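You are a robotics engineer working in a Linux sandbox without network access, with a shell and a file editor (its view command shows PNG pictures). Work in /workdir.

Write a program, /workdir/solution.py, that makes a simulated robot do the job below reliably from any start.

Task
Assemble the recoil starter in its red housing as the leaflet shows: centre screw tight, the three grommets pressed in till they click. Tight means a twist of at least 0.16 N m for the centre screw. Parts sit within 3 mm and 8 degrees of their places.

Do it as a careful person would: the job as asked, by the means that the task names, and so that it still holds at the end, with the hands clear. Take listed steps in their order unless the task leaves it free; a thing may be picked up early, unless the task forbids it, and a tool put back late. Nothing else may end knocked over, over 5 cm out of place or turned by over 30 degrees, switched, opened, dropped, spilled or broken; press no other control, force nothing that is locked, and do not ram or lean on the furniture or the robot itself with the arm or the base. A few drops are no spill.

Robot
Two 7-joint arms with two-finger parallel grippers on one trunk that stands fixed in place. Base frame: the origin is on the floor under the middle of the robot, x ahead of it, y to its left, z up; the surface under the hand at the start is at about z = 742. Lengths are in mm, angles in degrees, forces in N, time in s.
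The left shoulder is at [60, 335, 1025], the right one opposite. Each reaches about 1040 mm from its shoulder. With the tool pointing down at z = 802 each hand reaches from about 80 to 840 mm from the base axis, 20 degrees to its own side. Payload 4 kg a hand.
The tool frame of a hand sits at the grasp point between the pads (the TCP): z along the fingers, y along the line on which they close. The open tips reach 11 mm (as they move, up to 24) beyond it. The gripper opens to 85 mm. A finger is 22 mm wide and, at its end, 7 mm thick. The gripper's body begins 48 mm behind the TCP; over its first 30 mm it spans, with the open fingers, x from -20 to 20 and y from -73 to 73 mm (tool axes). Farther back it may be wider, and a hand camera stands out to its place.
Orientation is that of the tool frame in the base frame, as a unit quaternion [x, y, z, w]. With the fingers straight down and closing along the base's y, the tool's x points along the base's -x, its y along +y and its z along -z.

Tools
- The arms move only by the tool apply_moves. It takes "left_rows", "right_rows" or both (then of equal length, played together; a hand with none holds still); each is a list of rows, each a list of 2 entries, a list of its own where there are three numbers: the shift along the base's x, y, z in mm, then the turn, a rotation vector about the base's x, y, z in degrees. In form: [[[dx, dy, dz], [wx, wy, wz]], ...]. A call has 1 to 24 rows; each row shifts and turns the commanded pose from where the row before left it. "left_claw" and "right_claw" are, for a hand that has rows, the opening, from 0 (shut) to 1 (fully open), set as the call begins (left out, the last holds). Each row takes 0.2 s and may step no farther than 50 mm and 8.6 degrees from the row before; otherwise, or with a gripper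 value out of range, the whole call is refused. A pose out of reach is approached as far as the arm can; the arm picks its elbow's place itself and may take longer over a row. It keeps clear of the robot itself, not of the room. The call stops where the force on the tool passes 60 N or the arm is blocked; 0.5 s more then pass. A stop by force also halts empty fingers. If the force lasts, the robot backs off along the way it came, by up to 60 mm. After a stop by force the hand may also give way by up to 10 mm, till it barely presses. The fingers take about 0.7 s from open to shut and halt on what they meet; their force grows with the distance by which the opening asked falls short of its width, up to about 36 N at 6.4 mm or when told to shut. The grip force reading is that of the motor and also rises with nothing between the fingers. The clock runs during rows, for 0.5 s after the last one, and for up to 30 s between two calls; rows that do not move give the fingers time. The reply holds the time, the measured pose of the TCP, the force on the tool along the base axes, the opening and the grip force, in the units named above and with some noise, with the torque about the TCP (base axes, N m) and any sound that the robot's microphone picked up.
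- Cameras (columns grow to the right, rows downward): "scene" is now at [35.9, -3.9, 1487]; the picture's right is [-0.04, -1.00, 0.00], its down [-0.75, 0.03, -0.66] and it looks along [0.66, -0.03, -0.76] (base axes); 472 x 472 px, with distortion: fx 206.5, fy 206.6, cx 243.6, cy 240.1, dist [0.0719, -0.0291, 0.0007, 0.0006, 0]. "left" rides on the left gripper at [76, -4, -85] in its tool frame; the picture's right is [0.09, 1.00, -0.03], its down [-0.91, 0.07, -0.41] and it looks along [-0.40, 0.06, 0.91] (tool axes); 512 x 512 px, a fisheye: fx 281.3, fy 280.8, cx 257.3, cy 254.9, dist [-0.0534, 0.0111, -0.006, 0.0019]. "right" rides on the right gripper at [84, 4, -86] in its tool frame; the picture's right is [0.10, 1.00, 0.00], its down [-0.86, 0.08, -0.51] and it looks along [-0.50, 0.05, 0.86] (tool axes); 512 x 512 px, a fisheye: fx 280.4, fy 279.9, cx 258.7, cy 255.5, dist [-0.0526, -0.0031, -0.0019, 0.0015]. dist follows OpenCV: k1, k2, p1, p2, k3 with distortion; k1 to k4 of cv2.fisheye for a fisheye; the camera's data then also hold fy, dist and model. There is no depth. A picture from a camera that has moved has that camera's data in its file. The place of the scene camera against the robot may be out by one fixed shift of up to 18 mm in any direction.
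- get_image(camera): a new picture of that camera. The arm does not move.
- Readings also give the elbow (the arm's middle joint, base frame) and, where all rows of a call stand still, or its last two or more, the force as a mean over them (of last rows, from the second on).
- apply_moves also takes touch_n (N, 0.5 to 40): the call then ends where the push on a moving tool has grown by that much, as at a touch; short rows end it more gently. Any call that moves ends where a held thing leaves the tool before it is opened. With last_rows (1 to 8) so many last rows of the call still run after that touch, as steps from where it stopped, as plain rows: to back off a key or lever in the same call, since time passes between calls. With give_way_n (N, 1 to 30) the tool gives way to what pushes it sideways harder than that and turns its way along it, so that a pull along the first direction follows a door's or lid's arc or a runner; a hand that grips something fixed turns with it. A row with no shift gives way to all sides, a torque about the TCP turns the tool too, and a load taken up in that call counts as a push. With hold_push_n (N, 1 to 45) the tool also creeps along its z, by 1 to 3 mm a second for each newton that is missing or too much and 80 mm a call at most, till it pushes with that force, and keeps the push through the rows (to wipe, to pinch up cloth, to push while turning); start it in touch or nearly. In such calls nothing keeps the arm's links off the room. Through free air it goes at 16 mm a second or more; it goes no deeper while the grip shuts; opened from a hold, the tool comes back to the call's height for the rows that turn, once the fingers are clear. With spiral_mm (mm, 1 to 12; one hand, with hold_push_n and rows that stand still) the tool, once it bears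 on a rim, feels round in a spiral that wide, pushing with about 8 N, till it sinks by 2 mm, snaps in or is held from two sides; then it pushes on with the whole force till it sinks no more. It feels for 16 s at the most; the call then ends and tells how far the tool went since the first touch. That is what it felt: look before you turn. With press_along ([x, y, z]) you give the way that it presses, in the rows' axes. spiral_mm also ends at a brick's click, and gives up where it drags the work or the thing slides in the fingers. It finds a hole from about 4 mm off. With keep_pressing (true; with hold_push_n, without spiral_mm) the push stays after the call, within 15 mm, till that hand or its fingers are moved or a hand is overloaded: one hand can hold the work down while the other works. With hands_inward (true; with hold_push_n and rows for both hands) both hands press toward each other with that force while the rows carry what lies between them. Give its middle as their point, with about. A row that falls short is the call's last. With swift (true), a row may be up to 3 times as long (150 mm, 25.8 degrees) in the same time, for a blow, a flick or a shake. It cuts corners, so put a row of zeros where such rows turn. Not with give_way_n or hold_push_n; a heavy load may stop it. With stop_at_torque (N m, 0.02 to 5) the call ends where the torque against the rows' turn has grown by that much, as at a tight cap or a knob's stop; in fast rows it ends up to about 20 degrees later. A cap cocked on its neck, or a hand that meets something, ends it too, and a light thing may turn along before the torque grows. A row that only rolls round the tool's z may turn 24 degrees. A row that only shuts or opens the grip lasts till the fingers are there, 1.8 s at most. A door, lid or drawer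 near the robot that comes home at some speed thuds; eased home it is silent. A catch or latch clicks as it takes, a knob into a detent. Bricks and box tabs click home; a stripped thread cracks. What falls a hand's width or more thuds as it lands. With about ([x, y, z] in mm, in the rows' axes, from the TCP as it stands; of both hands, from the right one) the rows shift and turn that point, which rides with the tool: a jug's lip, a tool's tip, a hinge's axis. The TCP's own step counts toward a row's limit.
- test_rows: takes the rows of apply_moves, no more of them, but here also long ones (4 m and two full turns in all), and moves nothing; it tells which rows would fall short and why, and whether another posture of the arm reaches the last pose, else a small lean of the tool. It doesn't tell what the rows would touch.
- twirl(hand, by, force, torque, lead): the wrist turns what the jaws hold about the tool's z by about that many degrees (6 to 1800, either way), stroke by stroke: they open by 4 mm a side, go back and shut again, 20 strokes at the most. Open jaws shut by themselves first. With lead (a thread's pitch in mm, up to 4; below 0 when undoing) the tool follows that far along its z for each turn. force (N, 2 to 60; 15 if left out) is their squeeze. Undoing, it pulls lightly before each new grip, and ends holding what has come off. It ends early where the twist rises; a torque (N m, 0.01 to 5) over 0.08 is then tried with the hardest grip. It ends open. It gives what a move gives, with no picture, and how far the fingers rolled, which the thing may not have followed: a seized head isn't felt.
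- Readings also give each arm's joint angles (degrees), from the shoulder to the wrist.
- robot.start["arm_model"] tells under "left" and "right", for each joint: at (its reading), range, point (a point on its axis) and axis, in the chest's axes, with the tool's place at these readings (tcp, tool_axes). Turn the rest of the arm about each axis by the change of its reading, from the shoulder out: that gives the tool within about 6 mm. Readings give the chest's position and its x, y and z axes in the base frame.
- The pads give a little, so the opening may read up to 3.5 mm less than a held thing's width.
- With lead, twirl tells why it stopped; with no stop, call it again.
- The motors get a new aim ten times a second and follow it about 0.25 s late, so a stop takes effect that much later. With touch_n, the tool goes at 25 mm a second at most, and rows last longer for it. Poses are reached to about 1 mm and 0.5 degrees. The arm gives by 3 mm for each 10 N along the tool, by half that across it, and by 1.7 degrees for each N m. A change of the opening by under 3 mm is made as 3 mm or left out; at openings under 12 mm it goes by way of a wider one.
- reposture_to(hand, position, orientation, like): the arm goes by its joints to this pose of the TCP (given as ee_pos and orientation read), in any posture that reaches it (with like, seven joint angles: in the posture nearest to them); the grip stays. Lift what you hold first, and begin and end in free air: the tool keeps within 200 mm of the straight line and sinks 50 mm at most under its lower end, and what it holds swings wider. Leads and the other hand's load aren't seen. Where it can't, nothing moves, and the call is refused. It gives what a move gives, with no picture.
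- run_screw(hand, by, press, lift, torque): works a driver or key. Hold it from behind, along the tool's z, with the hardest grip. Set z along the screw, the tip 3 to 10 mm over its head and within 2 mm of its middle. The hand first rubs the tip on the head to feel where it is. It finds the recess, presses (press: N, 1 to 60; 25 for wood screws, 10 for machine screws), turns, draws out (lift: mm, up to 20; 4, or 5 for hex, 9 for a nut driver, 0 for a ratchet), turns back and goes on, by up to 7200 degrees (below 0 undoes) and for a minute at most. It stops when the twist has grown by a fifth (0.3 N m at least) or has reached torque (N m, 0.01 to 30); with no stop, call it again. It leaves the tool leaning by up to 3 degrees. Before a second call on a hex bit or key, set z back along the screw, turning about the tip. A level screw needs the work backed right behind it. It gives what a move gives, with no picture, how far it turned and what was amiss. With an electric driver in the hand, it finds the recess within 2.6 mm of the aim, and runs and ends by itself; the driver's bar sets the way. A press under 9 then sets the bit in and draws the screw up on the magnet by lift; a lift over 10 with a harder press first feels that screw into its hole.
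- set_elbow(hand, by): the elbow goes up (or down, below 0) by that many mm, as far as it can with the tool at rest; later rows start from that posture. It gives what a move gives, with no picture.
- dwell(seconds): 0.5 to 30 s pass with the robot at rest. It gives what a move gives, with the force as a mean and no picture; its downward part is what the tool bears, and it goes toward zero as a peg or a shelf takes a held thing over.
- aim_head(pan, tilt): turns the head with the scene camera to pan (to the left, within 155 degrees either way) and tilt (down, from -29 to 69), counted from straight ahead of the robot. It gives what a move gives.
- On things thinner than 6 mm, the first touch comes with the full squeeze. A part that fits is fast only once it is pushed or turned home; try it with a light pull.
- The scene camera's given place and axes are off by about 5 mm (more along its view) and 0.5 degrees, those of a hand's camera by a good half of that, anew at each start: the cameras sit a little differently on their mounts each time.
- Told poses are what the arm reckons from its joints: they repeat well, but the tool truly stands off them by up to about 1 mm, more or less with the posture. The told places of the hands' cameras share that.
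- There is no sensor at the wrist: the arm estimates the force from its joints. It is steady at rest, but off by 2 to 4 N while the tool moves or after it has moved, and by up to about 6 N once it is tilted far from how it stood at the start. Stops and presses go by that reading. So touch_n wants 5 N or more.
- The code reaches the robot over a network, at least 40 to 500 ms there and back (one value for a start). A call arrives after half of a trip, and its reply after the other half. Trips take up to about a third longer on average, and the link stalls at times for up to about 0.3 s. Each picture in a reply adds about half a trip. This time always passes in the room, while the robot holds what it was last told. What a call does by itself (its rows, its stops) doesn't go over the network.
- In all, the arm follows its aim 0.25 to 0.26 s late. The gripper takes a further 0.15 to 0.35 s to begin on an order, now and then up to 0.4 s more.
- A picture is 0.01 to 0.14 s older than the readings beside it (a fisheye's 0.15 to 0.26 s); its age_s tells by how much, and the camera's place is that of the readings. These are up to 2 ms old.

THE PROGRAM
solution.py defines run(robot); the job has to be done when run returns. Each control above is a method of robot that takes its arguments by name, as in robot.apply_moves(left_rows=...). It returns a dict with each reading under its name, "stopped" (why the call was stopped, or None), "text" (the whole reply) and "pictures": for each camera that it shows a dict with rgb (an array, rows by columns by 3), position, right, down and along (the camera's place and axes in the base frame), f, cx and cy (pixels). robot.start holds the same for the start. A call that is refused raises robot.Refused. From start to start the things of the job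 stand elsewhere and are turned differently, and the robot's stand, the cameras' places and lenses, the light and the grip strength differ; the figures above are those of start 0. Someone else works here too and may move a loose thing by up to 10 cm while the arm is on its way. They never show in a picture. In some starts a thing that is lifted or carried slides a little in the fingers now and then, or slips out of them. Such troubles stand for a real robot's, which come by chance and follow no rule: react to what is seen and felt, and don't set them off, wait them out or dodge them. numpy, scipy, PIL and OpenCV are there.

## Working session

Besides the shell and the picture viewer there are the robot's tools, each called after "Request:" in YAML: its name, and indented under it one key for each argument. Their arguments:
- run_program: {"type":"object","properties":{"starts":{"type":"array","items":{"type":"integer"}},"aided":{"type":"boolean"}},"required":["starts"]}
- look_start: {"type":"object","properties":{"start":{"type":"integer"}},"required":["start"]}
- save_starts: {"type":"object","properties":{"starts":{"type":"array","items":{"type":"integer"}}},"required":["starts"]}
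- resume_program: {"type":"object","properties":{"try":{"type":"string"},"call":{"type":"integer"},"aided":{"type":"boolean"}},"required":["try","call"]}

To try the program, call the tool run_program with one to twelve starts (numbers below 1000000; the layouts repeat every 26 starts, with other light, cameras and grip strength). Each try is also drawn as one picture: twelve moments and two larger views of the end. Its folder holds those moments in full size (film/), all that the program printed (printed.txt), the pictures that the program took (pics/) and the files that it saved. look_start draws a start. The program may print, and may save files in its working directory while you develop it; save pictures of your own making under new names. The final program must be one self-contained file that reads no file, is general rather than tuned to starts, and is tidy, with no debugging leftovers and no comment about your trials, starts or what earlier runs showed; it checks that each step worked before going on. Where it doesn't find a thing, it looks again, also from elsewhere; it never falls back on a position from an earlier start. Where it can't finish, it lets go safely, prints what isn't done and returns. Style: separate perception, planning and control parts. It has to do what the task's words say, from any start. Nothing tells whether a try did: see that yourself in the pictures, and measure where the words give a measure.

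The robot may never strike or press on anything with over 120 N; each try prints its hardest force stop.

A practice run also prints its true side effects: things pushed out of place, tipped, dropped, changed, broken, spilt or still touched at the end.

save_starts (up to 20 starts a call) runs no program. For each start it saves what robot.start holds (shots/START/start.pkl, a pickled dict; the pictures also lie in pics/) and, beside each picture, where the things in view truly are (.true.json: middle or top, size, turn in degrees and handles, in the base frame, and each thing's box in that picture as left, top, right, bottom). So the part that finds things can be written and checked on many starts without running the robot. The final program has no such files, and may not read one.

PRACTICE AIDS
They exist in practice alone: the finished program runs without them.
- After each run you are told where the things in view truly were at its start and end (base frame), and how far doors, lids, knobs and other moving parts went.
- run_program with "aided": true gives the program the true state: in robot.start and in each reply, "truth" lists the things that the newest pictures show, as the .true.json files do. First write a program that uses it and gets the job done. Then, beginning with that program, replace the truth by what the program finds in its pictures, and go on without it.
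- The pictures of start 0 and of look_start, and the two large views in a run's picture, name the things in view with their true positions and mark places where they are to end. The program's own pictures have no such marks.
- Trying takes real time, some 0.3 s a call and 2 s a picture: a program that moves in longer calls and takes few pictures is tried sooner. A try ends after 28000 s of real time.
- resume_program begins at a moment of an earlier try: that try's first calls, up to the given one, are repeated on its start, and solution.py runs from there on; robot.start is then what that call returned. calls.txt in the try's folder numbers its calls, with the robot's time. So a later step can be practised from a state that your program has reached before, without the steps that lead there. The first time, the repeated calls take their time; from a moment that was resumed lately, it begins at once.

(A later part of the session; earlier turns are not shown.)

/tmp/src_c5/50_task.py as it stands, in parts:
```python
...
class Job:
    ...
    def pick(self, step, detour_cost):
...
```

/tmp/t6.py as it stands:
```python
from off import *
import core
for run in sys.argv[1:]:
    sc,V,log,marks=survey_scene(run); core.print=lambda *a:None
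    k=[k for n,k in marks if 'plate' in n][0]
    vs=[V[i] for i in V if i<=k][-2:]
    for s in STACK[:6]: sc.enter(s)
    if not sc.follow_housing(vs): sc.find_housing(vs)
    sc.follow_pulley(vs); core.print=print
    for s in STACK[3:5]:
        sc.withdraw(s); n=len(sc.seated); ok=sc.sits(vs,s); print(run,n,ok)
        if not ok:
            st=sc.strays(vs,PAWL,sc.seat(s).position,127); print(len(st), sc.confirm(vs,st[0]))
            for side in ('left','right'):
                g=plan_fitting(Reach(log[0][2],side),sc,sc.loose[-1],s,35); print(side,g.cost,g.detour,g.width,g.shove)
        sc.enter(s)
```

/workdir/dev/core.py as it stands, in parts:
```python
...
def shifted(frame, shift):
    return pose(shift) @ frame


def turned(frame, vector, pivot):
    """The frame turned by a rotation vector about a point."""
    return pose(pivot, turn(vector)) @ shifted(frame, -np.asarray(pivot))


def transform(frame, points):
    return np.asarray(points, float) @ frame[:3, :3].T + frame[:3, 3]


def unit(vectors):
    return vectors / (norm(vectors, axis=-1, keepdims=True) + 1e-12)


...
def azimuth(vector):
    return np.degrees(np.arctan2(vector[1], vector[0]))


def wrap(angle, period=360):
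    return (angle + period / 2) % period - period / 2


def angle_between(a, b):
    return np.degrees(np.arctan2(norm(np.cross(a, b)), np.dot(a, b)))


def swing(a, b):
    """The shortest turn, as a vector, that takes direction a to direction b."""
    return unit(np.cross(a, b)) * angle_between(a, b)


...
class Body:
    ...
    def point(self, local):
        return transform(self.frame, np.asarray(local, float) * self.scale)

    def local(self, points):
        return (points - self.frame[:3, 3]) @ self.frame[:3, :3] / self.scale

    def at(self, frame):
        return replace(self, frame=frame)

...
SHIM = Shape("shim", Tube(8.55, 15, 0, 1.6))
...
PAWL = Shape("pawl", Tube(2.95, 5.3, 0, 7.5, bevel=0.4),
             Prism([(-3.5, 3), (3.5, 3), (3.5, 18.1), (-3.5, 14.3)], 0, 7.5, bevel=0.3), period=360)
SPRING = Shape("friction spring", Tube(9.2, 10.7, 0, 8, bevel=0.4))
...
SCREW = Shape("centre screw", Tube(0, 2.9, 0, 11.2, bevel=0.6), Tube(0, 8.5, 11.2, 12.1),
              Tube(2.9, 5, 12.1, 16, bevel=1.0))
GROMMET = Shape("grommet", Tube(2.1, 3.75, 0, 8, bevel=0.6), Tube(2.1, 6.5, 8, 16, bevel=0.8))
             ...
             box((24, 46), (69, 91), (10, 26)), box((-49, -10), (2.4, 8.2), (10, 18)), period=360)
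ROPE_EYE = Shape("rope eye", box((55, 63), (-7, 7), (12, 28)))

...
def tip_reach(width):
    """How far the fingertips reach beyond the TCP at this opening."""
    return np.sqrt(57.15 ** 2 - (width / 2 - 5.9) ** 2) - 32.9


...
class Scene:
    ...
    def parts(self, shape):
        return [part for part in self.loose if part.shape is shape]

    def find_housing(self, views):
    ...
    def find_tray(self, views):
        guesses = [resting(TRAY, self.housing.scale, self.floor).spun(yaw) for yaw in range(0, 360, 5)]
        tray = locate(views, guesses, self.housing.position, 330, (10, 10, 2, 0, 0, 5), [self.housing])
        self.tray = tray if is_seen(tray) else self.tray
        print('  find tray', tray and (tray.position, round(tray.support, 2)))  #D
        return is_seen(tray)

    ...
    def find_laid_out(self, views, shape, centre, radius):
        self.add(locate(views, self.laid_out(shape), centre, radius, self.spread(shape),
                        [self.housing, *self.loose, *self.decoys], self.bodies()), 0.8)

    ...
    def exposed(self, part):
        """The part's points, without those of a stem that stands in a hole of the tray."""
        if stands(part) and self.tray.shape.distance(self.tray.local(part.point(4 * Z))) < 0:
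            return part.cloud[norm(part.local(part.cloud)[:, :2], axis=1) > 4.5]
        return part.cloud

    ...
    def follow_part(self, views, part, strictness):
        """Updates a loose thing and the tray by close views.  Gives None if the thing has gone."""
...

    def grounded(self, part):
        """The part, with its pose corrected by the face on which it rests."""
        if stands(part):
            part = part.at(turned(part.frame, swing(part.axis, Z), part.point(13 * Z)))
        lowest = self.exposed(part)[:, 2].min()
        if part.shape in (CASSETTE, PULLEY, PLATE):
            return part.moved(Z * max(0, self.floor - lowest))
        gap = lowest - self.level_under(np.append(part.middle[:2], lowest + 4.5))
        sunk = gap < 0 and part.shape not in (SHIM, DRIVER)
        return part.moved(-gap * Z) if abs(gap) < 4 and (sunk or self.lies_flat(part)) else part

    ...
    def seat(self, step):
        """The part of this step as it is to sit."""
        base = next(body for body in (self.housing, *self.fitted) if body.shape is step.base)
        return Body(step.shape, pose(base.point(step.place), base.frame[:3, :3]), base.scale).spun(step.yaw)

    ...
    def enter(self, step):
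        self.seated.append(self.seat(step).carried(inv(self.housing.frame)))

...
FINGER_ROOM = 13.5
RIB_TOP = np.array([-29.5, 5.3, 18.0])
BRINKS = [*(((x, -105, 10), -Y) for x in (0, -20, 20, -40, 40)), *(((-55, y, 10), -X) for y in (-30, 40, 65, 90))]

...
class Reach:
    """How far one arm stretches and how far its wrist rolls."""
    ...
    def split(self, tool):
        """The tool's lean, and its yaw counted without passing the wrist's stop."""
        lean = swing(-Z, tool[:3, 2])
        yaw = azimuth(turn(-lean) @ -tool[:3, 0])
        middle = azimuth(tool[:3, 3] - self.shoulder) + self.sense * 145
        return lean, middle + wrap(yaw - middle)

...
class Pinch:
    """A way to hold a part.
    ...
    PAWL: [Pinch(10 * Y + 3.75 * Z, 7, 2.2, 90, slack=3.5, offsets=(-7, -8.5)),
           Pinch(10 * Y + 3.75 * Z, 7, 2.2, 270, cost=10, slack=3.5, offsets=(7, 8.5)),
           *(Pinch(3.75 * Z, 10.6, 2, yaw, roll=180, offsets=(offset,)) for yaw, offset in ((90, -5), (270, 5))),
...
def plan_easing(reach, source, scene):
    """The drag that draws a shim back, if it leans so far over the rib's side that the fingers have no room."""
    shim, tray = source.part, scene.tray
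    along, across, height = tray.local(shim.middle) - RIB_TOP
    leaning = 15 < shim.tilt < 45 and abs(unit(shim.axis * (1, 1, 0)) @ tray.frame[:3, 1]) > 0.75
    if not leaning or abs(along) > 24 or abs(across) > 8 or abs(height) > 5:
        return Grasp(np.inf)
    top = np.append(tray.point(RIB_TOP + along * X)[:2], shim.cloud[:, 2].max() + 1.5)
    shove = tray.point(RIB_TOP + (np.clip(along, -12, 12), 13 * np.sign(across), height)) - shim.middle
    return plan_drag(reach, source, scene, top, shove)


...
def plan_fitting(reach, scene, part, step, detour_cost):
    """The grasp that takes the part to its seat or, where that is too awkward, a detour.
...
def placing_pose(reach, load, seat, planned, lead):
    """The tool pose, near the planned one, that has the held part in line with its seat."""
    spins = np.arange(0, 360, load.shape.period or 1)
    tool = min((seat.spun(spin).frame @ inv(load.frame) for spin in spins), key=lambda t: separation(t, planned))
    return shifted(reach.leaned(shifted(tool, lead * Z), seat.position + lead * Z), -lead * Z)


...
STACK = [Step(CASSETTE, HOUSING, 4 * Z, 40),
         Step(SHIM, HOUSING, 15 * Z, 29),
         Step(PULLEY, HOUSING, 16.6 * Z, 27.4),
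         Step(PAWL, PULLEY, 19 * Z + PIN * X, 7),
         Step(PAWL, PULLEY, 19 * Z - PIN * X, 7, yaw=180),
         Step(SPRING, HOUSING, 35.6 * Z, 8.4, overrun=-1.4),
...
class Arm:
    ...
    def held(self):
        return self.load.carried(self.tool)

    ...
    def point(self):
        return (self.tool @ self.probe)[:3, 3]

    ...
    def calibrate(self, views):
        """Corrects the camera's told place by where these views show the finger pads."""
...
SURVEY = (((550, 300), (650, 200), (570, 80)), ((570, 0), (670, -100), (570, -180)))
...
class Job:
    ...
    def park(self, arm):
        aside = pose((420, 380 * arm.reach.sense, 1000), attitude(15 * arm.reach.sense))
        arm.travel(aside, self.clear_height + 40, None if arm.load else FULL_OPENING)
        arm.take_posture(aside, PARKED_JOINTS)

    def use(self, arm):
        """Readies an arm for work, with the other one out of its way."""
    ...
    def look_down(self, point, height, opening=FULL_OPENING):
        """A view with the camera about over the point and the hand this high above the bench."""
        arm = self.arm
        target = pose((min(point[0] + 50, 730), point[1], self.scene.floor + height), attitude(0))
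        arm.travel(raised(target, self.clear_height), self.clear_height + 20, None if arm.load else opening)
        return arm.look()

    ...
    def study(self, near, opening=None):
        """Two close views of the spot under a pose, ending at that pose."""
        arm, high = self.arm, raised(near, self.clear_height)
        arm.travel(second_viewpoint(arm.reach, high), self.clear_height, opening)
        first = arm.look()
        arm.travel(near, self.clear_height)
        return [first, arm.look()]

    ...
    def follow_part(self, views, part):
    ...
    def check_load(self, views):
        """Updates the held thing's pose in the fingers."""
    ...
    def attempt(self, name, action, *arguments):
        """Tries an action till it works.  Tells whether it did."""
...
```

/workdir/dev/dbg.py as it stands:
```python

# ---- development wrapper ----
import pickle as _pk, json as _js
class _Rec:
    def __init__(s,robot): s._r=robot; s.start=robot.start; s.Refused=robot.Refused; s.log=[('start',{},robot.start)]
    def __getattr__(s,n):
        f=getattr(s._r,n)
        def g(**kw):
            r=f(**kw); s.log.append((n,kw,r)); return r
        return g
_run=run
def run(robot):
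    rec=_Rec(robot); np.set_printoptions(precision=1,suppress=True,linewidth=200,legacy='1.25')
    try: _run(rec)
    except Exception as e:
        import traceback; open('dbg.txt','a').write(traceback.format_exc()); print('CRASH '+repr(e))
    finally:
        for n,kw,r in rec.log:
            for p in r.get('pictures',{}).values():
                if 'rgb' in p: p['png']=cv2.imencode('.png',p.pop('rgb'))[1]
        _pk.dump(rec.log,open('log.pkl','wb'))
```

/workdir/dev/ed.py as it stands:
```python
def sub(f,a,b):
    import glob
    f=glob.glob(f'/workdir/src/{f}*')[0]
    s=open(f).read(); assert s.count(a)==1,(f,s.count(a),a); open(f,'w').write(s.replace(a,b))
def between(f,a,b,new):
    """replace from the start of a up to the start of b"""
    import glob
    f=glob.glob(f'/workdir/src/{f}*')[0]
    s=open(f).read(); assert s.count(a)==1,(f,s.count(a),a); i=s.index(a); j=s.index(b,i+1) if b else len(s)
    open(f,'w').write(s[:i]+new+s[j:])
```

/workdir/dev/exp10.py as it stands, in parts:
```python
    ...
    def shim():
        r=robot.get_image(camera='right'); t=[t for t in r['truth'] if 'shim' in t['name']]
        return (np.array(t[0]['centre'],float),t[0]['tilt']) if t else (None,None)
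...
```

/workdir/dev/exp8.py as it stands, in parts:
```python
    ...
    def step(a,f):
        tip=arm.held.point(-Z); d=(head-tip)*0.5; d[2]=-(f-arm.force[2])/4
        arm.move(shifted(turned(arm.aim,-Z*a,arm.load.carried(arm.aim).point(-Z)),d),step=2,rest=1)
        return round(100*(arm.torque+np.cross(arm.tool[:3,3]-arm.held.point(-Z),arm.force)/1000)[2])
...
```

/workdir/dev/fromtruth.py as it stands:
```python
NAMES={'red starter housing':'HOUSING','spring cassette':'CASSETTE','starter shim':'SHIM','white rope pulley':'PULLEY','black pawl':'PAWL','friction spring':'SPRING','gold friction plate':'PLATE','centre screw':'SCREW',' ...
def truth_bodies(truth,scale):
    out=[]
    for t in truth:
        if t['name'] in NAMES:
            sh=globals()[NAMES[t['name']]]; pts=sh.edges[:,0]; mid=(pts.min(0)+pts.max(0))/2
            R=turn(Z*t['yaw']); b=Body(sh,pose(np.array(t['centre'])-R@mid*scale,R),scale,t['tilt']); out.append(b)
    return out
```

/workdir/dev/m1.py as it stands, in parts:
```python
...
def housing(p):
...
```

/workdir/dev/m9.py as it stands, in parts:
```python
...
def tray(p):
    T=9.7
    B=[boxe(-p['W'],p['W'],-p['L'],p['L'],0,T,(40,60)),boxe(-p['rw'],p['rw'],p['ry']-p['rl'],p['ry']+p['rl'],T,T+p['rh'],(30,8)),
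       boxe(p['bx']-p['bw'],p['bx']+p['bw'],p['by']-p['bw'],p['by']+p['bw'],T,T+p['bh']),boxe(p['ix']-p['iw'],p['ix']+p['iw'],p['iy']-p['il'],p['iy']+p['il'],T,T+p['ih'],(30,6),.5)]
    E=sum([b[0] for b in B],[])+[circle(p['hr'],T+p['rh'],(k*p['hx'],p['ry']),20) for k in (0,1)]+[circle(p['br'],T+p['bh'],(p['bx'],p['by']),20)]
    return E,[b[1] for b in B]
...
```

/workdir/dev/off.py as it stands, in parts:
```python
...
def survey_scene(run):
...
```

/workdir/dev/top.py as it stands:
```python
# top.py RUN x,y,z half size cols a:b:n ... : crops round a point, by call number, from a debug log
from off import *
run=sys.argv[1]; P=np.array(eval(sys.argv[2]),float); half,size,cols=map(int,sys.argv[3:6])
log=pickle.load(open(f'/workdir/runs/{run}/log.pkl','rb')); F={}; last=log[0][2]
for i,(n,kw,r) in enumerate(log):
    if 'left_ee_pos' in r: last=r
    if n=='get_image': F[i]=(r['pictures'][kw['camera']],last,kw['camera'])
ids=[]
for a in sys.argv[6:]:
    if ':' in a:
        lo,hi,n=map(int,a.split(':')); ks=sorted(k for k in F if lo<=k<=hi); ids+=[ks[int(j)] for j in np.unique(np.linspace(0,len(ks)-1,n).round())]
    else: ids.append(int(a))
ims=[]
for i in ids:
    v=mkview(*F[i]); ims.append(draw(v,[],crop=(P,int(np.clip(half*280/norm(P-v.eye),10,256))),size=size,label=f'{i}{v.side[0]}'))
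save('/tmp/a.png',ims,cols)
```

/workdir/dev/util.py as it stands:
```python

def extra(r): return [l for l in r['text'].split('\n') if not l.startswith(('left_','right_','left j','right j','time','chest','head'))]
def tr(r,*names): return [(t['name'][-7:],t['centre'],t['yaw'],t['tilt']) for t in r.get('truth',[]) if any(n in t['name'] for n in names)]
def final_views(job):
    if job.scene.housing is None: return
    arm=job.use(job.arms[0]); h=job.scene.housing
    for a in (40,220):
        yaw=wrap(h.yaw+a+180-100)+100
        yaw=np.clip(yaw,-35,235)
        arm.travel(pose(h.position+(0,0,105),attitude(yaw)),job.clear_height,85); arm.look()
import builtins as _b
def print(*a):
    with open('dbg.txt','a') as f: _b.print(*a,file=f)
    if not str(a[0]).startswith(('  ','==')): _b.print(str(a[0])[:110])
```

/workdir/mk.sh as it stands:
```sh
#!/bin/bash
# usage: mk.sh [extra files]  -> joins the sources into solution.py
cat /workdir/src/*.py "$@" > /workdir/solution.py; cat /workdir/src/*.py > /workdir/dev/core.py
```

```bash
cd /workdir && sed -i 's/^            st=sc.strays.*/            sc.add(sc.identify(vs,PAWL,np.array([658,22,785.])))/' /tmp/t6.py && ./py /tmp/t6.py 053_start24 053_start21 053_start22 053_start25 053_start46 050_start17 050_start18 050_start19 2>&1 | cut -c1-220 | tr '\n' ' ' | sed 's/ 05/\n05/g'
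```

```text
  sits [ 1.02 -0.01 -1.82] 2.4 -4.3 0.7 3.5
053_start24 5 True   sits [-1.18  7.03 -2.15] 2.9 12.3 0.2 24.8
053_start24 5 False   see pawl [658.21  22.17 781.95] 0 95 0.44 left 39.262534150448865 True 6.523316413547829 None right 39.19347763632428 True 6.523316413547829 None   sits [ 0.12  0.   -0.13] 2.9 -3.1 0.7 0.7
053_start21 5 True   sits [-0.12  0.   -0.12] 2.5 -0.7 0.59 -1.9
053_start21 5 True   sits [-0.07 -0.   -0.09] 1.7 1.1 0.72 5.2
053_start22 5 True   sits [-0.08 -0.   -0.23] 1.1 -2.0 0.6 2.9
053_start22 5 True   sits [ 0.  0. -0.] 1.6 0.3 0.7 3.5
053_start25 5 True   sits [ 0.38 -0.    0.72] 2.6 3.4 0.54 1.2
053_start25 5 True   sits [-0.2  -0.    0.15] 2.0 0.7 0.69 3.0
053_start46 5 True   sits [-0.32  0.01  0.51] 1.9 1.3 0.7 -0.7
053_start46 5 True   sits [ 0.01 -0.   -0.21] 2.0 -0.7 0.65 4.8
050_start17 5 True   sits [-0.43 -0.01  0.15] 3.9 -1.1 0.55 5.0
050_start17 5 True   sits [ 0.28 -0.   -0.47] 2.8 0.2 0.77 3.0
050_start18 5 True   sits [0.25 0.   0.45] 1.0 -0.3 0.64 3.4
050_start18 5 True   sits [-0.38 -0.   -0.4 ] 0.2 -4.2 0.71 3.2
050_start19 5 True   sits [-0.34  0.   -1.88] 1.4 3.5 0.58 1.7
050_start19 5 True 
```

```bash
cd /workdir && cat > /tmp/e5.py <<'EOF'
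from ed import *
sub('30','''           Pinch(10 * Y + 3.75 * Z, 7, 2.2, 270, cost=10,''','''           Pinch(10 * Y + 3.75 * Z, 7, 2.2, 90, cost=14, slack=3.5, offsets=(-10,), plays=(4,)),
           Pinch(10 * Y + 3.75 * Z, 7, 2.2, 270, cost=10,''')
EOF
./py /tmp/e5.py; ./mk.sh; ./py /tmp/t6.py 053_start24 | tail -2
cat > dev/shim.py <<'EOF'

class Shim(Job):
    """survey, then only the shim: onto the bare post"""
    def survey(s):
        scene,views=s.scene,[]
        arm=s.arms[1]; s.park(s.use(arm))
        views=[s.look_down(spot,173,o) for spot,o in zip(SURVEY[1],(55,70,85))]; arm.calibrate(views)
        views.append(s.look_down((600,80),173))
        scene.find_housing(views); scene.find_tray(views[:3])
        close=[s.look_down(scene.tray.point(a*Y),115) for a in (-60,0,60)]
        for shape in (*[GROMMET]*3,PAWL,PAWL,SHIM,SPRING,SCREW): scene.find_laid_out(close,shape,scene.tray.position,130)
        scene.record,scene.surveyed,s.housing_home=views+close,list(scene.loose),scene.housing.position
    def insert(s,step):
        arm=s.arm; lead=step.lead*s.scene.housing.scale
        s.check_load(s.study(shifted(placing_pose(arm.reach,arm.load,s.scene.seat(step),s.grasp.place,lead),(lead+10)*Z)))
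        print('  #','held',round(arm.held.tilt),tr(arm.robot.log[-1][2],'shim'),arm.held.middle)
        raise StopIteration
_p=print
def print(*a):
    _p(*a)
    if str(a[0]).startswith(('  #','  grasp','  width','  down')): _p('.'+' '.join(' '.join(map(str,a)).split()))
def run(robot):
    j=Shim(robot); j.survey()
    try: j.attempt('shim',j.bring,STACK[1])
    except StopIteration: pass
ATTEMPTS=3
EOF
./mk.sh dev/util.py dev/shim.py dev/dbg.py
```

```text
left 27.96864373069913 False 6.523316413547829 None
right 27.537952833061524 False 6.523316413547829 None
```

Request:
run_program:
  starts: [18,20,21,23,1,3]
  aided: true

```text
start 18: the program ran to its end; ended at 202 s after 62 calls; force stops 0; side effects: rs shim is still touched; picture: runs/055_start18/film.png
truly, at the start (base frame, mm): red starter housing middle [589.0, 16.0, 768.0], turned -101.0 degrees; spring cassette middle [468.0, 198.0, 751.0], turned -76.0 degrees; starter shim middle [591.0, -74.0, 763.0], turned -88.0 degrees; white rope pulley middle [719.0, 227.0, 759.0], turned -79.0 degrees; black pawl middle [674.0, -98.0, 759.0], turned -7.0 degrees; black pawl middle [642.0, -84.0, 759.0], turned 19.0 degrees; friction spring middle [603.0, -124.0, 760.0], turned -93.0 degrees; gold friction plate middle [580.0, 193.0, 750.0], turned -94.0 degrees; centre screw middle [670.0, -137.0, 767.0], turned -89.0 degrees; rubber grommet middle [524.0, -69.0, 764.0], turned -89.0 degrees; rubber grommet middle [504.0, -123.0, 763.0], turned -83.0 degrees; rubber grommet middle [525.0, -142.0, 764.0], turned -89.0 degrees; orange ring nut middle [527.0, -327.0, 757.0], turned -147.0 degrees; grey hose tail middle [674.0, -365.0, 769.0], turned -69.0 degrees; cross screwdriver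 middle [730.0, 27.0, 761.0], turned -92.0 degrees; red neck ring middle [632.0, -449.0, 749.0]
truly, at the end (base frame, mm): red starter housing middle [589.0, 16.0, 768.0], turned -101.0 degrees; spring cassette middle [468.0, 198.0, 751.0], turned -76.0 degrees; starter shim middle [580.0, 17.0, 799.0], turned -103.0 degrees; white rope pulley middle [719.0, 227.0, 759.0], turned -79.0 degrees; black pawl middle [674.0, -98.0, 759.0], turned -7.0 degrees; black pawl middle [642.0, -84.0, 759.0], turned 19.0 degrees; friction spring middle [603.0, -124.0, 760.0], turned -93.0 degrees; gold friction plate middle [580.0, 193.0, 750.0], turned -94.0 degrees; centre screw middle [670.0, -137.0, 767.0], turned -89.0 degrees; rubber grommet middle [524.0, -69.0, 764.0], turned -89.0 degrees; rubber grommet middle [504.0, -123.0, 763.0], turned -83.0 degrees; rubber grommet middle [525.0, -142.0, 764.0], turned -89.0 degrees; cross screwdriver middle [730.0, 27.0, 761.0], turned -92.0 degrees; new filter middle [526.0, 502.0, 770.0], turned -64.0 degrees; recoil starter leaflet middle [889.0, 61.0, 876.0], turned -91.0 degrees; orange ring nut middle [527.0, -327.0, 757.0], turned -147.0 degrees
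.grasp right 26.3 [ 0. -0. -14.] [8.7 0.1 6.7] 0 False
.grasp right 8.4 [ 0. 0. 15.] [ 0. 15. -1.] [ 3.9 6.7 -0. ] 5 False
.down False [-0.2 0. -3.3]
.width -0.4
.# held 10 [('er shim', [580.0, 17.0, 799.0], -103.0, 13)] [579.9 17. 798.9]

start 20: the program ran to its end; ended at 101 s after 34 calls; force stops 0; side effects: rs shim is still touched; picture: runs/055_start20/film.png
truly, at the start (base frame, mm): red starter housing middle [535.0, 76.0, 756.0], turned -96.0 degrees; spring cassette middle [437.0, 168.0, 739.0], turned -31.0 degrees; starter shim middle [580.0, -33.0, 748.0], turned -90.0 degrees; white rope pulley middle [580.0, 209.0, 746.0], turned -76.0 degrees; black pawl middle [557.0, -94.0, 747.0], turned -13.0 degrees; black pawl middle [674.0, -42.0, 747.0], turned 8.0 degrees; friction spring middle [646.0, -103.0, 747.0], turned -90.0 degrees; gold friction plate middle [570.0, 361.0, 738.0], turned -56.0 degrees; centre screw middle [686.0, -77.0, 751.0], turned -86.0 degrees; rubber grommet middle [507.0, -30.0, 751.0], turned -93.0 degrees; rubber grommet middle [509.0, -74.0, 751.0], turned -68.0 degrees; rubber grommet middle [530.0, -116.0, 752.0], turned -85.0 degrees; orange ring nut middle [551.0, -299.0, 744.0], turned -48.0 degrees; new filter middle [460.0, 500.0, 760.0], turned -122.0 degrees; cross screwdriver middle [717.0, 156.0, 748.0], turned -93.0 degrees; scrap tray middle [630.0, 471.0, 748.0], turned -45.0 degrees
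truly, at the end (base frame, mm): red starter housing middle [535.0, 76.0, 756.0], turned -96.0 degrees; spring cassette middle [437.0, 168.0, 739.0], turned -31.0 degrees; starter shim middle [528.0, 76.0, 787.0], turned -86.0 degrees; white rope pulley middle [580.0, 209.0, 746.0], turned -76.0 degrees; black pawl middle [557.0, -94.0, 747.0], turned -13.0 degrees; black pawl middle [674.0, -42.0, 747.0], turned 8.0 degrees; friction spring middle [646.0, -103.0, 747.0], turned -90.0 degrees; gold friction plate middle [570.0, 361.0, 738.0], turned -56.0 degrees; centre screw middle [686.0, -77.0, 751.0], turned -86.0 degrees; rubber grommet middle [507.0, -30.0, 751.0], turned -93.0 degrees; rubber grommet middle [509.0, -74.0, 751.0], turned -68.0 degrees; rubber grommet middle [530.0, -116.0, 752.0], turned -85.0 degrees; cross screwdriver middle [717.0, 156.0, 748.0], turned -93.0 degrees; new filter middle [460.0, 500.0, 760.0], turned -122.0 degrees; recoil starter leaflet middle [883.0, 117.0, 872.0], turned -86.0 degrees; scrap tray middle [630.0, 471.0, 748.0], turned -45.0 degrees
.grasp right 5.0 [-0. -0. -0.] [-1. 15. 4.] [-0.7 -0. -1.9] 9 False
.down False [ 0.2 0.4 -2.8]
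.width 0.1
.# held 4 [('er shim', [528.0, 76.0, 787.0], -86.0, 3)] [528.7 75.5 784.8]

start 21: the program ran to its end; ended at 97 s after 32 calls; force stops 0; side effects: rs shim is still touched; picture: runs/055_start21/film.png
truly, at the start (base frame, mm): red starter housing middle [586.0, 82.0, 752.0], turned -59.0 degrees; spring cassette middle [488.0, 231.0, 735.0], turned -49.0 degrees; starter shim middle [619.0, -28.0, 744.0], turned -88.0 degrees; white rope pulley middle [613.0, 293.0, 742.0], turned -83.0 degrees; black pawl middle [698.0, -23.0, 743.0], turned -3.0 degrees; black pawl middle [666.0, -22.0, 743.0], turned 19.0 degrees; friction spring middle [680.0, -74.0, 743.0], turned -73.0 degrees; gold friction plate middle [591.0, 402.0, 734.0], turned -87.0 degrees; centre screw middle [697.0, -103.0, 747.0], turned -68.0 degrees; rubber grommet middle [542.0, -18.0, 747.0], turned -80.0 degrees; rubber grommet middle [543.0, -51.0, 747.0], turned -103.0 degrees; rubber grommet middle [572.0, -103.0, 748.0], turned -84.0 degrees; orange ring nut middle [600.0, -279.0, 741.0], turned -35.0 degrees; grey hose tail middle [729.0, -314.0, 753.0], turned -105.0 degrees; cross screwdriver middle [757.0, 170.0, 745.0], turned -73.0 degrees; iron impeller middle [603.0, -429.0, 743.0], turned -74.0 degrees
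truly, at the end (base frame, mm): red starter housing middle [586.0, 82.0, 752.0], turned -59.0 degrees; spring cassette middle [488.0, 231.0, 735.0], turned -49.0 degrees; starter shim middle [580.0, 78.0, 781.0], turned -118.0 degrees; white rope pulley middle [613.0, 293.0, 742.0], turned -83.0 degrees; black pawl middle [698.0, -23.0, 743.0], turned -3.0 degrees; black pawl middle [666.0, -22.0, 743.0], turned 19.0 degrees; friction spring middle [680.0, -74.0, 743.0], turned -73.0 degrees; gold friction plate middle [591.0, 402.0, 734.0], turned -87.0 degrees; centre screw middle [697.0, -103.0, 747.0], turned -68.0 degrees; rubber grommet middle [542.0, -18.0, 747.0], turned -80.0 degrees; rubber grommet middle [543.0, -51.0, 747.0], turned -103.0 degrees; rubber grommet middle [572.0, -103.0, 748.0], turned -84.0 degrees; cross screwdriver middle [757.0, 170.0, 745.0], turned -73.0 degrees; new filter middle [449.0, 573.0, 757.0], turned -35.0 degrees; recoil starter leaflet middle [900.0, 125.0, 865.0], turned -81.0 degrees; orange ring nut middle [600.0, -279.0, 741.0], turned -35.0 degrees
.grasp right 6.5 [ 0. -0. 10.] [ 5. 14. -19.] [-0.7 -0.1 -1.9] 9 False
.down False [-0.1 0.7 -2.8]
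.width -0.2
.# held 1 [('er shim', [580.0, 78.0, 781.0], -118.0, 0)] [580.3 77.9 781.4]

start 23: the program ran to its end; ended at 167 s after 56 calls; force stops 0; side effects: rs shim is still touched; picture: runs/055_start23/film.png
truly, at the start (base frame, mm): red starter housing middle [657.0, 59.0, 755.0], turned -102.0 degrees; spring cassette middle [510.0, 73.0, 739.0], turned -57.0 degrees; starter shim middle [613.0, -78.0, 749.0], turned -93.0 degrees; white rope pulley middle [631.0, 229.0, 746.0], turned -87.0 degrees; black pawl middle [688.0, -109.0, 747.0], turned 5.0 degrees; black pawl middle [655.0, -78.0, 747.0], turned -10.0 degrees; friction spring middle [619.0, -136.0, 747.0], turned -118.0 degrees; gold friction plate middle [604.0, 341.0, 738.0], turned -143.0 degrees; centre screw middle [685.0, -136.0, 751.0], turned -109.0 degrees; rubber grommet middle [529.0, -87.0, 751.0], turned -79.0 degrees; rubber grommet middle [526.0, -120.0, 751.0], turned -103.0 degrees; rubber grommet middle [529.0, -149.0, 751.0], turned -109.0 degrees; orange ring nut middle [600.0, -314.0, 745.0], turned -71.0 degrees; grey hose tail middle [672.0, -366.0, 757.0], turned -130.0 degrees; iron impeller middle [580.0, -433.0, 747.0], turned -73.0 degrees; scrap tray middle [648.0, 443.0, 748.0], turned -121.0 degrees
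truly, at the end (base frame, mm): red starter housing middle [657.0, 59.0, 755.0], turned -102.0 degrees; spring cassette middle [510.0, 73.0, 739.0], turned -57.0 degrees; starter shim middle [649.0, 60.0, 786.0], turned -146.0 degrees; white rope pulley middle [631.0, 229.0, 746.0], turned -87.0 degrees; black pawl middle [688.0, -109.0, 747.0], turned 5.0 degrees; black pawl middle [655.0, -78.0, 747.0], turned -10.0 degrees; friction spring middle [619.0, -136.0, 747.0], turned -118.0 degrees; gold friction plate middle [604.0, 341.0, 738.0], turned -143.0 degrees; centre screw middle [685.0, -136.0, 751.0], turned -109.0 degrees; rubber grommet middle [529.0, -87.0, 751.0], turned -79.0 degrees; rubber grommet middle [526.0, -120.0, 751.0], turned -103.0 degrees; rubber grommet middle [529.0, -149.0, 751.0], turned -109.0 degrees; cross screwdriver middle [742.0, 107.0, 748.0], turned -70.0 degrees; recoil starter leaflet middle [923.0, 98.0, 877.0], turned -92.0 degrees; new filter middle [559.0, 575.0, 762.0], turned -78.0 degrees; scrap tray middle [648.0, 443.0, 748.0], turned -121.0 degrees
.grasp right 26.3 [ 0. -0. -15.] [10.2 -0.4 5.8] 0 False
.grasp right 4.9 [0. 0. 2.] [ 12. 9. -52.] [ 0. 4.9 -0.8] 9 False
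.down False [ 0.4 -0.1 -3. ]
.width -0.1
.# held 3 [('er shim', [649.0, 60.0, 786.0], -146.0, 3)] [649.6 59.3 785.7]

start 1: the program ran to its end; ended at 156 s after 58 calls; force stops 0; side effects: rs shim is still touched; picture: runs/055_start1/film.png
truly, at the start (base frame, mm): red starter housing middle [540.0, 53.0, 762.0], turned -114.0 degrees; spring cassette middle [534.0, 364.0, 745.0], turned -40.0 degrees; starter shim middle [590.0, -65.0, 756.0], turned -86.0 degrees; white rope pulley middle [619.0, 250.0, 752.0], turned -99.0 degrees; black pawl middle [681.0, -50.0, 753.0], turned 9.0 degrees; black pawl middle [638.0, -84.0, 753.0], turned -15.0 degrees; friction spring middle [609.0, -111.0, 753.0], turned -121.0 degrees; gold friction plate middle [489.0, 195.0, 744.0], turned -75.0 degrees; centre screw middle [676.0, -101.0, 757.0], turned -84.0 degrees; rubber grommet middle [523.0, -65.0, 758.0], turned -87.0 degrees; rubber grommet middle [509.0, -123.0, 757.0], turned -107.0 degrees; rubber grommet middle [542.0, -141.0, 757.0], turned -82.0 degrees; orange ring nut middle [619.0, -321.0, 750.0], turned -37.0 degrees; iron impeller middle [507.0, -420.0, 753.0], turned -41.0 degrees; red neck ring middle [598.0, -401.0, 742.0]; grey hose tail middle [724.0, -323.0, 762.0], turned -121.0 degrees
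truly, at the end (base frame, mm): red starter housing middle [540.0, 53.0, 762.0], turned -114.0 degrees; spring cassette middle [534.0, 364.0, 745.0], turned -40.0 degrees; starter shim middle [533.0, 55.0, 792.0], turned -100.0 degrees; white rope pulley middle [619.0, 250.0, 752.0], turned -99.0 degrees; black pawl middle [681.0, -50.0, 753.0], turned 9.0 degrees; black pawl middle [638.0, -84.0, 753.0], turned -15.0 degrees; friction spring middle [609.0, -111.0, 753.0], turned -121.0 degrees; gold friction plate middle [489.0, 195.0, 744.0], turned -75.0 degrees; centre screw middle [676.0, -101.0, 757.0], turned -84.0 degrees; rubber grommet middle [523.0, -65.0, 758.0], turned -87.0 degrees; rubber grommet middle [509.0, -123.0, 757.0], turned -107.0 degrees; rubber grommet middle [542.0, -141.0, 757.0], turned -82.0 degrees; cross screwdriver middle [726.0, 45.0, 754.0], turned -74.0 degrees; new filter middle [492.0, 475.0, 764.0], turned -56.0 degrees; recoil starter leaflet middle [888.0, 105.0, 882.0], turned -85.0 degrees; scrap tray middle [657.0, 447.0, 755.0], turned -80.0 degrees
.grasp right 26.3 [ 0. -0. 3.] [9.6 0.5 6.4] 0 False
.grasp right 5.9 [ 0. 0. 11.] [ 1. 15. -4.] [ 6.7 -3.9 -0. ] 9 False
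.down False [-0.2 0.4 -2.8]
.width -0.2
.# held 3 [('er shim', [533.0, 55.0, 792.0], -100.0, 5)] [532.7 55. 792.7]

start 3: the program ran to its end; ended at 145 s after 58 calls; force stops 0; side effects: rs shim is still touched; picture: runs/055_start3/film.png
truly, at the start (base frame, mm): red starter housing middle [676.0, 37.0, 770.0], turned -96.0 degrees; spring cassette middle [599.0, 157.0, 754.0], turned -105.0 degrees; starter shim middle [687.0, -84.0, 766.0], turned -94.0 degrees; white rope pulley middle [763.0, 136.0, 761.0], turned -92.0 degrees; black pawl middle [752.0, -87.0, 762.0], turned -11.0 degrees; black pawl middle [726.0, -91.0, 762.0], turned -1.0 degrees; friction spring middle [682.0, -130.0, 762.0], turned -99.0 degrees; gold friction plate middle [767.0, 328.0, 753.0], turned -85.0 degrees; centre screw middle [766.0, -123.0, 766.0], turned -84.0 degrees; rubber grommet middle [608.0, -58.0, 766.0], turned -103.0 degrees; rubber grommet middle [620.0, -100.0, 766.0], turned -96.0 degrees; rubber grommet middle [616.0, -135.0, 766.0], turned -96.0 degrees; orange ring nut middle [625.0, -310.0, 760.0], turned -73.0 degrees; iron impeller middle [523.0, -438.0, 762.0], turned -130.0 degrees; red neck ring middle [731.0, -434.0, 752.0]; grey hose tail middle [800.0, -371.0, 772.0], turned -115.0 degrees
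truly, at the end (base frame, mm): red starter housing middle [676.0, 37.0, 770.0], turned -96.0 degrees; spring cassette middle [599.0, 157.0, 754.0], turned -105.0 degrees; starter shim middle [668.0, 37.0, 802.0], turned -151.0 degrees; white rope pulley middle [763.0, 136.0, 761.0], turned -92.0 degrees; friction spring middle [682.0, -130.0, 762.0], turned -99.0 degrees; gold friction plate middle [767.0, 328.0, 753.0], turned -85.0 degrees; rubber grommet middle [608.0, -58.0, 766.0], turned -103.0 degrees; rubber grommet middle [620.0, -100.0, 766.0], turned -96.0 degrees; rubber grommet middle [616.0, -135.0, 766.0], turned -96.0 degrees; cross screwdriver middle [849.0, 101.0, 763.0], turned -88.0 degrees; recoil starter leaflet middle [992.0, 92.0, 874.0], turned -100.0 degrees; orange ring nut middle [625.0, -310.0, 760.0], turned -73.0 degrees; new filter middle [685.0, 572.0, 775.0], turned -53.0 degrees; grey hose tail middle [800.0, -371.0, 772.0], turned -115.0 degrees
.grasp right 26.3 [ 0. -0. -21.] [ 8.1 -0.7 7.1] 0 False
.grasp right 14.7 [ -0. 0. -10.] [ 21. 9. -66.] [-7.6 1.3 2. ] 9 False
.down False [-0.2 0.3 -3.1]
.width -0.2
.# held 1 [('er shim', [668.0, 37.0, 802.0], -151.0, 3)] [669.2 36.2 800.7]
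```

```bash
cd /workdir && for s in 3 18 1 23; do sed -n '/== shim/,$p' runs/055_start$s/dbg.txt | grep -E "^  (see shim|in hand|load|confirm)" | tr -s ' ' | tr '\n' ';' | cut -c1-600; echo; done; ./py dev/top.py 055_start3 684,-84,766 30 250 6 15:58:12; cp /tmp/a.png /tmp/a1.png; ./py dev/top.py 055_start18 588,-74,763 30 250 6 15:58:12; python -c "
import cv2,numpy as np
cv2.imwrite('/tmp/a.png',np.vstack([cv2.imread('/tmp/a1.png'),cv2.imread('/tmp/a.png')]))"
```

```text
 see shim [687.7 -84.8 765.2] 28 0 0.88; confirm [676.6 -83.3 763.7] 0 0.78 0.63 0.92; see shim [676.6 -83.3 763. ] 0 0 0.78; see shim [677.3 -83.1 761. ] 20 1 0.86; in hand 0.36 0.37 [-0. -0. 0.1] [-0.1 0.2 -0.1]; in hand 0.87 0.88 [-0. 0. -0.] [-0.1 0.1 -3.9]; load [-0.1 0.3 -0. ] [-0.1 0.9 -1. ] 0.87 27.6;

 see shim [591.8 -75. 761.5] 28 0 0.93; confirm [582.2 -75.9 760.6] 11 0.86 0.71 0.97; see shim [582.4 -75.9 759.9] 11 133 0.86; see shim [581.8 -75.8 761. ] 15 134 0.86; in hand 0.34 0.37 [-0.2 0.2 0.2] [ 0.1 -2.6 3.6]; in hand 0.65 0.73 [ 0.2 -0.2 0.1] [ 1.1 1.5 27.6]; load [-0.2 -0. 0.1] [ 1.4 1.7 30.1] 0.75 27.9;

 see shim [590.2 -65.7 755.9] 29 0 0.94; confirm [581.6 -65.6 754.1] 18 0.89 0.74 0.95; see shim [581.8 -65.6 753.4] 18 -138 0.89; see shim [581.7 -65.8 754.1] 14 -139 0.84; in hand 0.44 0.47 [-0. -0. 0.1] [ 0. -0.9 0.4]; in hand 0.85 0.9 [-0.3 0. 0.3] [ 0.3 -0.3 9.2]; load [-0.2 0.3 0.4] [ 0.5 -0.1 11.1] 0.9 28.8;

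 see shim [612.8 -78.8 749.2] 26 1 0.91; confirm [606.5 -81.6 748.1] 17 0.85 0.7 0.95; see shim [606.7 -81.6 747.3] 17 91 0.85; see shim [606.4 -81.8 748. ] 14 92 0.82; in hand 0.25 0.26 [-0.1 0.1 0.2] [ 0.2 -1.2 6.4]; in hand 0.87 0.9 [-0.4 -0. 0.5] [ 0. -0.9 1. ]; load [-0.6 0.1 0.6] [ 0.1 -1.8 1.7] 0.91 28.0;
```

View /tmp/a.png

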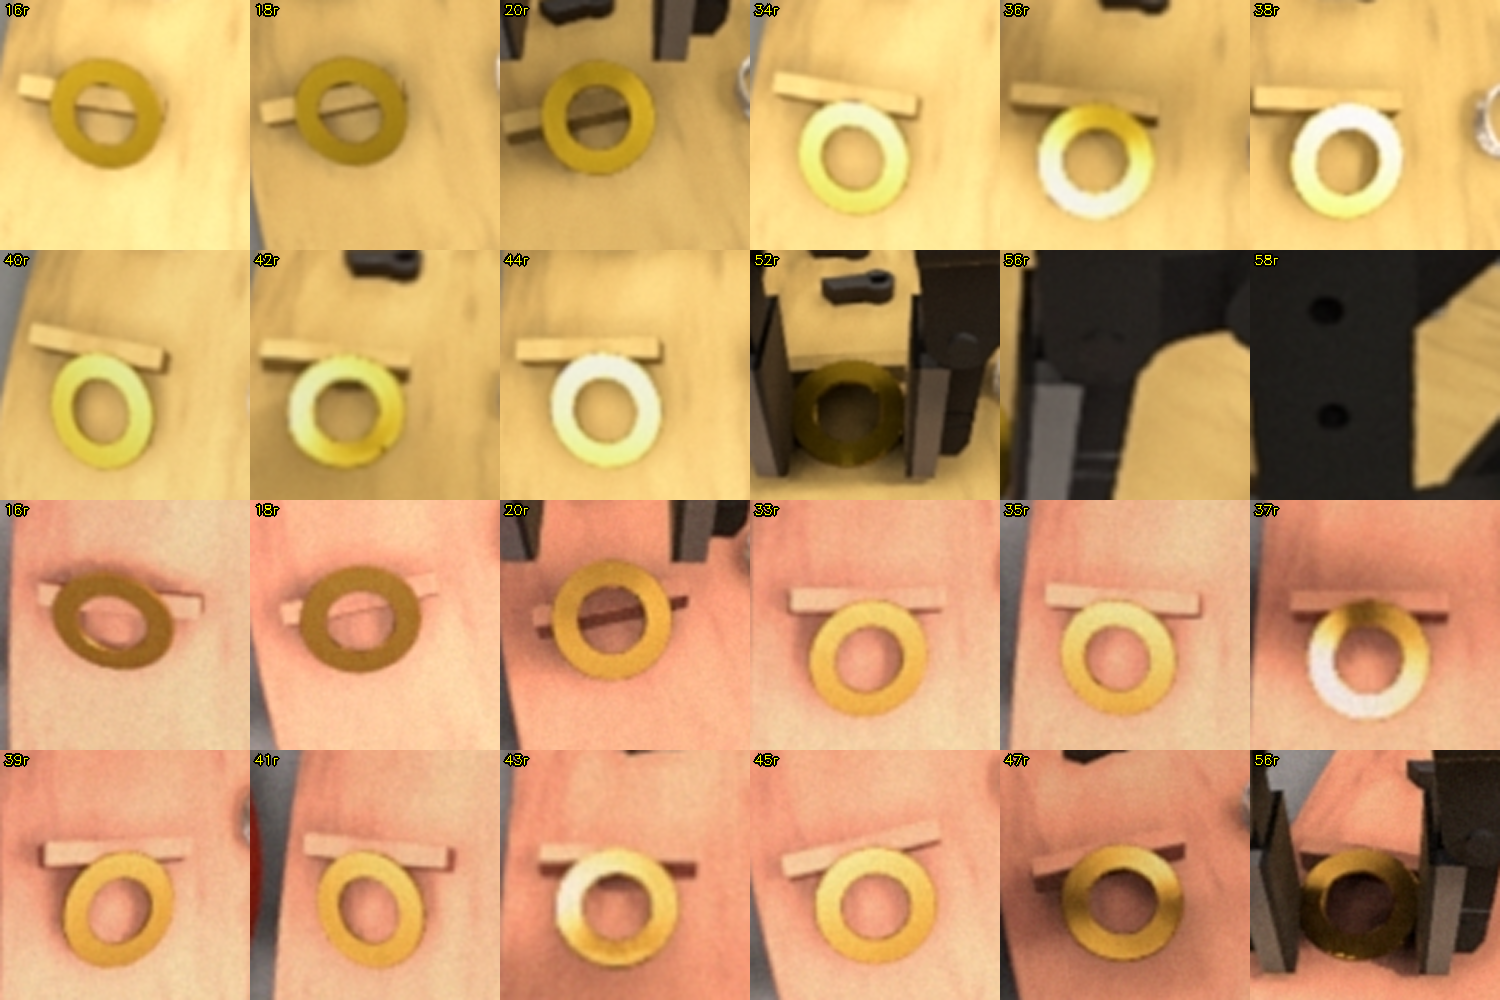

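```bash
cd /workdir && cat > /tmp/e6.py <<'EOF'
from ed import *
sub('30','''RIB_TOP = np.array([-29.5, 5.3, 18.0])
''','')
sub('10','''ROPE_EYE = Shape''','''RIB_TOP = np.array([-29.5, 5.3, 18.0])
ROPE_EYE = Shape''')
sub('30','''    leaning = 15 < shim.tilt < 45 and abs(unit(shim.axis * (1, 1, 0)) @ tray.frame[:3, 1]) > 0.75
    if not leaning or abs(along) > 24 or abs(across) > 8 or abs(height) > 5:
''','''    if abs(across) > 8 or not scene.leans_on_rib(shim):
''')
sub('30','13 * np.sign(across)','11.5 * np.sign(across)')
sub('25','''    def grounded(self, part):''','''    def leans_on_rib(self, part):
        """Tells whether the part is a shim that leans on a long side of the tray's rib."""
        along, across, _ = abs(part.axis @ self.tray.frame[:3, :3])
        near = (abs(self.tray.local(part.middle) - RIB_TOP) < (22, 19, 6)).all()
        return part.shape is SHIM and near and 8 < part.tilt < 45 and along < 0.7 * across

    def grounded(self, part):''')
sub('25','''        lowest = self.exposed(part)[:, 2].min()
''','''        if self.leans_on_rib(part):
            rib = self.tray.frame[:3, 0]
            part = part.at(turned(part.frame, swing(part.axis, unit(part.axis - part.axis @ rib * rib)), part.middle))
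        lowest = self.exposed(part)[:, 2].min()
''')
EOF
./py /tmp/e6.py; ./mk.sh; cat > /tmp/t9.py <<'EOF'
from off import *
import core
for run in sys.argv[1:]:
    sc,V,log,marks=survey_scene(run); core.print=lambda *a:None
    k=[k for n,k in marks if 'shim' in n][0]; vs=[V[i] for i in V if i>k][:2]
    sc.enter(STACK[0]); p0=sc.parts(SHIM)[0]; p=sc.follow_part(vs,p0,.85)
    t=time.time(); g=plan_fitting(Reach(log[0][2],'right'),sc,p,STACK[1],35)
    print(run,(sc.tray.local(p.middle)-RIB_TOP).round(1),round(p.tilt),sc.leans_on_rib(p),'cost',round(g.cost,1),'w',round(g.width),'yaw',round(wrap(azimuth(g.pick[:3,1])-sc.tray.yaw,180)),'lean',round(angle_between(-Z,g.pick[:3,2])),'in tool',(transform(inv(g.pick),p.middle)-Z*tip_reach(g.width)).round(1),g.shove)
EOF
(./py /tmp/t9.py 043_start53 043_start55 043_start63 050_start17 050_start20 053_start21 039_start26 039_start61 > /tmp/o1 2>&1 &  ./py /tmp/t9.py 053_start22 053_start23 053_start24 053_start25 037_start36 036_start34 036_start6 036_start5 > /tmp/o2 2>&1; wait); cat /tmp/o1 /tmp/o2
```

```text
Still running in the background as job /tmp/bash_jobs.1000/01653739db96 (pid 15174).
```

```bash
cat /tmp/o1 /tmp/o2; top -bn1 | head -12; cat /workdir/py
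```

```text
top - 17:17:25 up 1 day,  8:01,  0 users,  load average: 4.94, 4.28, 2.97
Tasks: 84 total, 3 running, 81 sleep, 0 d-sleep, 0 stopped, 0 zombie
%Cpu(s):100.0 us,  0.0 sy,  0.0 ni,  0.0 id,  0.0 wa,  0.0 hi,  0.0 si,  0.0 st 
MiB Mem :   3984.7 total,   1894.7 free,   1816.1 used,    534.2 buff/cache     
MiB Swap:      0.0 total,      0.0 free,      0.0 used.   2168.6 avail Mem 

  PID USER      PR  NI    VIRT    RES    SHR S  %CPU  %MEM     TIME+ COMMAND
15183 agent     20   0 1228972 772856  50060 R  94.1  18.9   9:33.00 python3.13
15184 agent     20   0 1233588 776572  50184 R  94.1  19.0   9:43.91 python3.13
    1 root      10 -10   67784  14804  10052 S   0.0   0.4   6:46.29 process_a+
    2 root      20   0       0      0      0 S   0.0   0.0   0:00.03 kthreadd
    3 root      20   0       0      0      0 S   0.0   0.0   0:00.00 pool_work+
#!/bin/bash
PYTHONPATH=$PYTHONPATH:/workdir/dev exec python "$@"
```

```bash
kill -- -$(cat /tmp/bash_jobs.1000/01653739db96/pid); cd /workdir; env | grep -i thread; sed -i 's/exec python/OMP_NUM_THREADS=1 OPENBLAS_NUM_THREADS=1 exec python -u/' py; time (timeout 100 ./py /tmp/t9.py 043_start63 050_start17 039_start26 > /tmp/o1 2>&1 &  timeout 100 ./py /tmp/t9.py 053_start24 036_start34 036_start6 > /tmp/o2 2>&1; wait); cat /tmp/o1 /tmp/o2
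```

```text
043_start63 [14.2 -5.9 -2.2] 17 True cost 26.2 w 0 yaw -90 lean 0 in tool [-0.  -6.   6.7] [-5.65  2.3  -0.02]
050_start17 [ 17.7 -14.9  -3.5] 21 True cost 6.9 w 28 yaw -1 lean 0 in tool [-4.1 -0.  -2.5] None
053_start24 [12.6 -6.6 -2.5] 23 True cost 26.3 w 0 yaw -15 lean 0 in tool [ 5.9 -1.6  7.8] [-4.54  0.92 -0.01]
036_start34 [  9.1 -17.1  -3.4] 10 True cost 3.9 w 29 yaw 0 lean 0 in tool [ 0.1  0.  -2.7] None
bash: kill: (-15174) - No such process

real	1m40.032s
user	3m13.965s
sys	0m3.921s
```

```bash
cat /tmp/bash_jobs.1000/01653739db96/stdout
```

```text
043_start53 [-4.3 -5.6 -0.8] 27 True cost 26.3 w 0 yaw -15 lean 0 in tool [ 5.2 -1.4  8.9] [-5.7  -0.32 -0.02]
043_start55 [ 5.1 -4.5 -0.6] 31 True cost 26.3 w 0 yaw -15 lean 0 in tool [ 4.1 -1.1  9.4] [-6.44  0.67 -0.02]
043_start63 [14.2 -5.9 -2.2] 17 True cost 26.2 w 0 yaw -90 lean 0 in tool [-0.  -6.   6.7] [-5.65  2.3  -0.02]
050_start17 [ 17.7 -14.9  -3.5] 21 True cost 6.9 w 28 yaw -1 lean 0 in tool [-4.1 -0.  -2.5] None
050_start20 [-14.4 -16.7  -3. ] 14 True cost 4.4 w 29 yaw -4 lean 0 in tool [-0.  -0.  -2.7] None
053_start21 [ -5.8 -17.4  -2.9] 15 True cost 4.3 w 28 yaw 3 lean 0 in tool [ 0.   0.1 -3.6] None
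039_start26 [14.3 -2.2 -2.6] 24 False cost 5.9 w 31 yaw 76 lean 0 in tool [-0.1 -0.1 -2.8] None
039_start61 [17.9 -3.8 -3.1] 23 False cost 6.4 w 28 yaw 67 lean 0 in tool [-0.  -0.  -2.6] None
053_start22 [ 17.4 -17.9  -2.5] 16 True cost 2.7 w 29 yaw 0 lean 0 in tool [ 0.1  0.  -3.7] None
053_start23 [-16.2  -7.2  -0.9] 26 True cost 26.3 w 0 yaw 0 lean 0 in tool [6.7 0.  8.4] [-4.02 -3.97 -0.01]
053_start24 [12.6 -6.6 -2.5] 23 True cost 26.3 w 0 yaw -15 lean 0 in tool [ 5.9 -1.6  7.8] [-4.54  0.92 -0.01]
053_start25 [0.2 0.4 0.3] 2 False cost 0.2 w 28 yaw -66 lean 0 in tool [-0.1 -0.1 -3.5] None
037_start36 [ -4.4 -17.4  -2.9] 18 True cost 4.7 w 29 yaw -2 lean 0 in tool [ 0.1 -0.  -2.7] None
036_start34 [  9.1 -17.1  -3.4] 10 True cost 3.9 w 29 yaw 0 lean 0 in tool [ 0.1  0.  -2.7] None
036_start6 [ 11.5 -13.5  -1. ] 23 True cost 3.4 w 29 yaw -1 lean 0 in tool [-4.  -0.  -3.6] None
036_start5 [17.8 -0.6 -3. ] 22 False cost 6.1 w 30 yaw 85 lean 0 in tool [ 0.   0.1 -2.8] None
```

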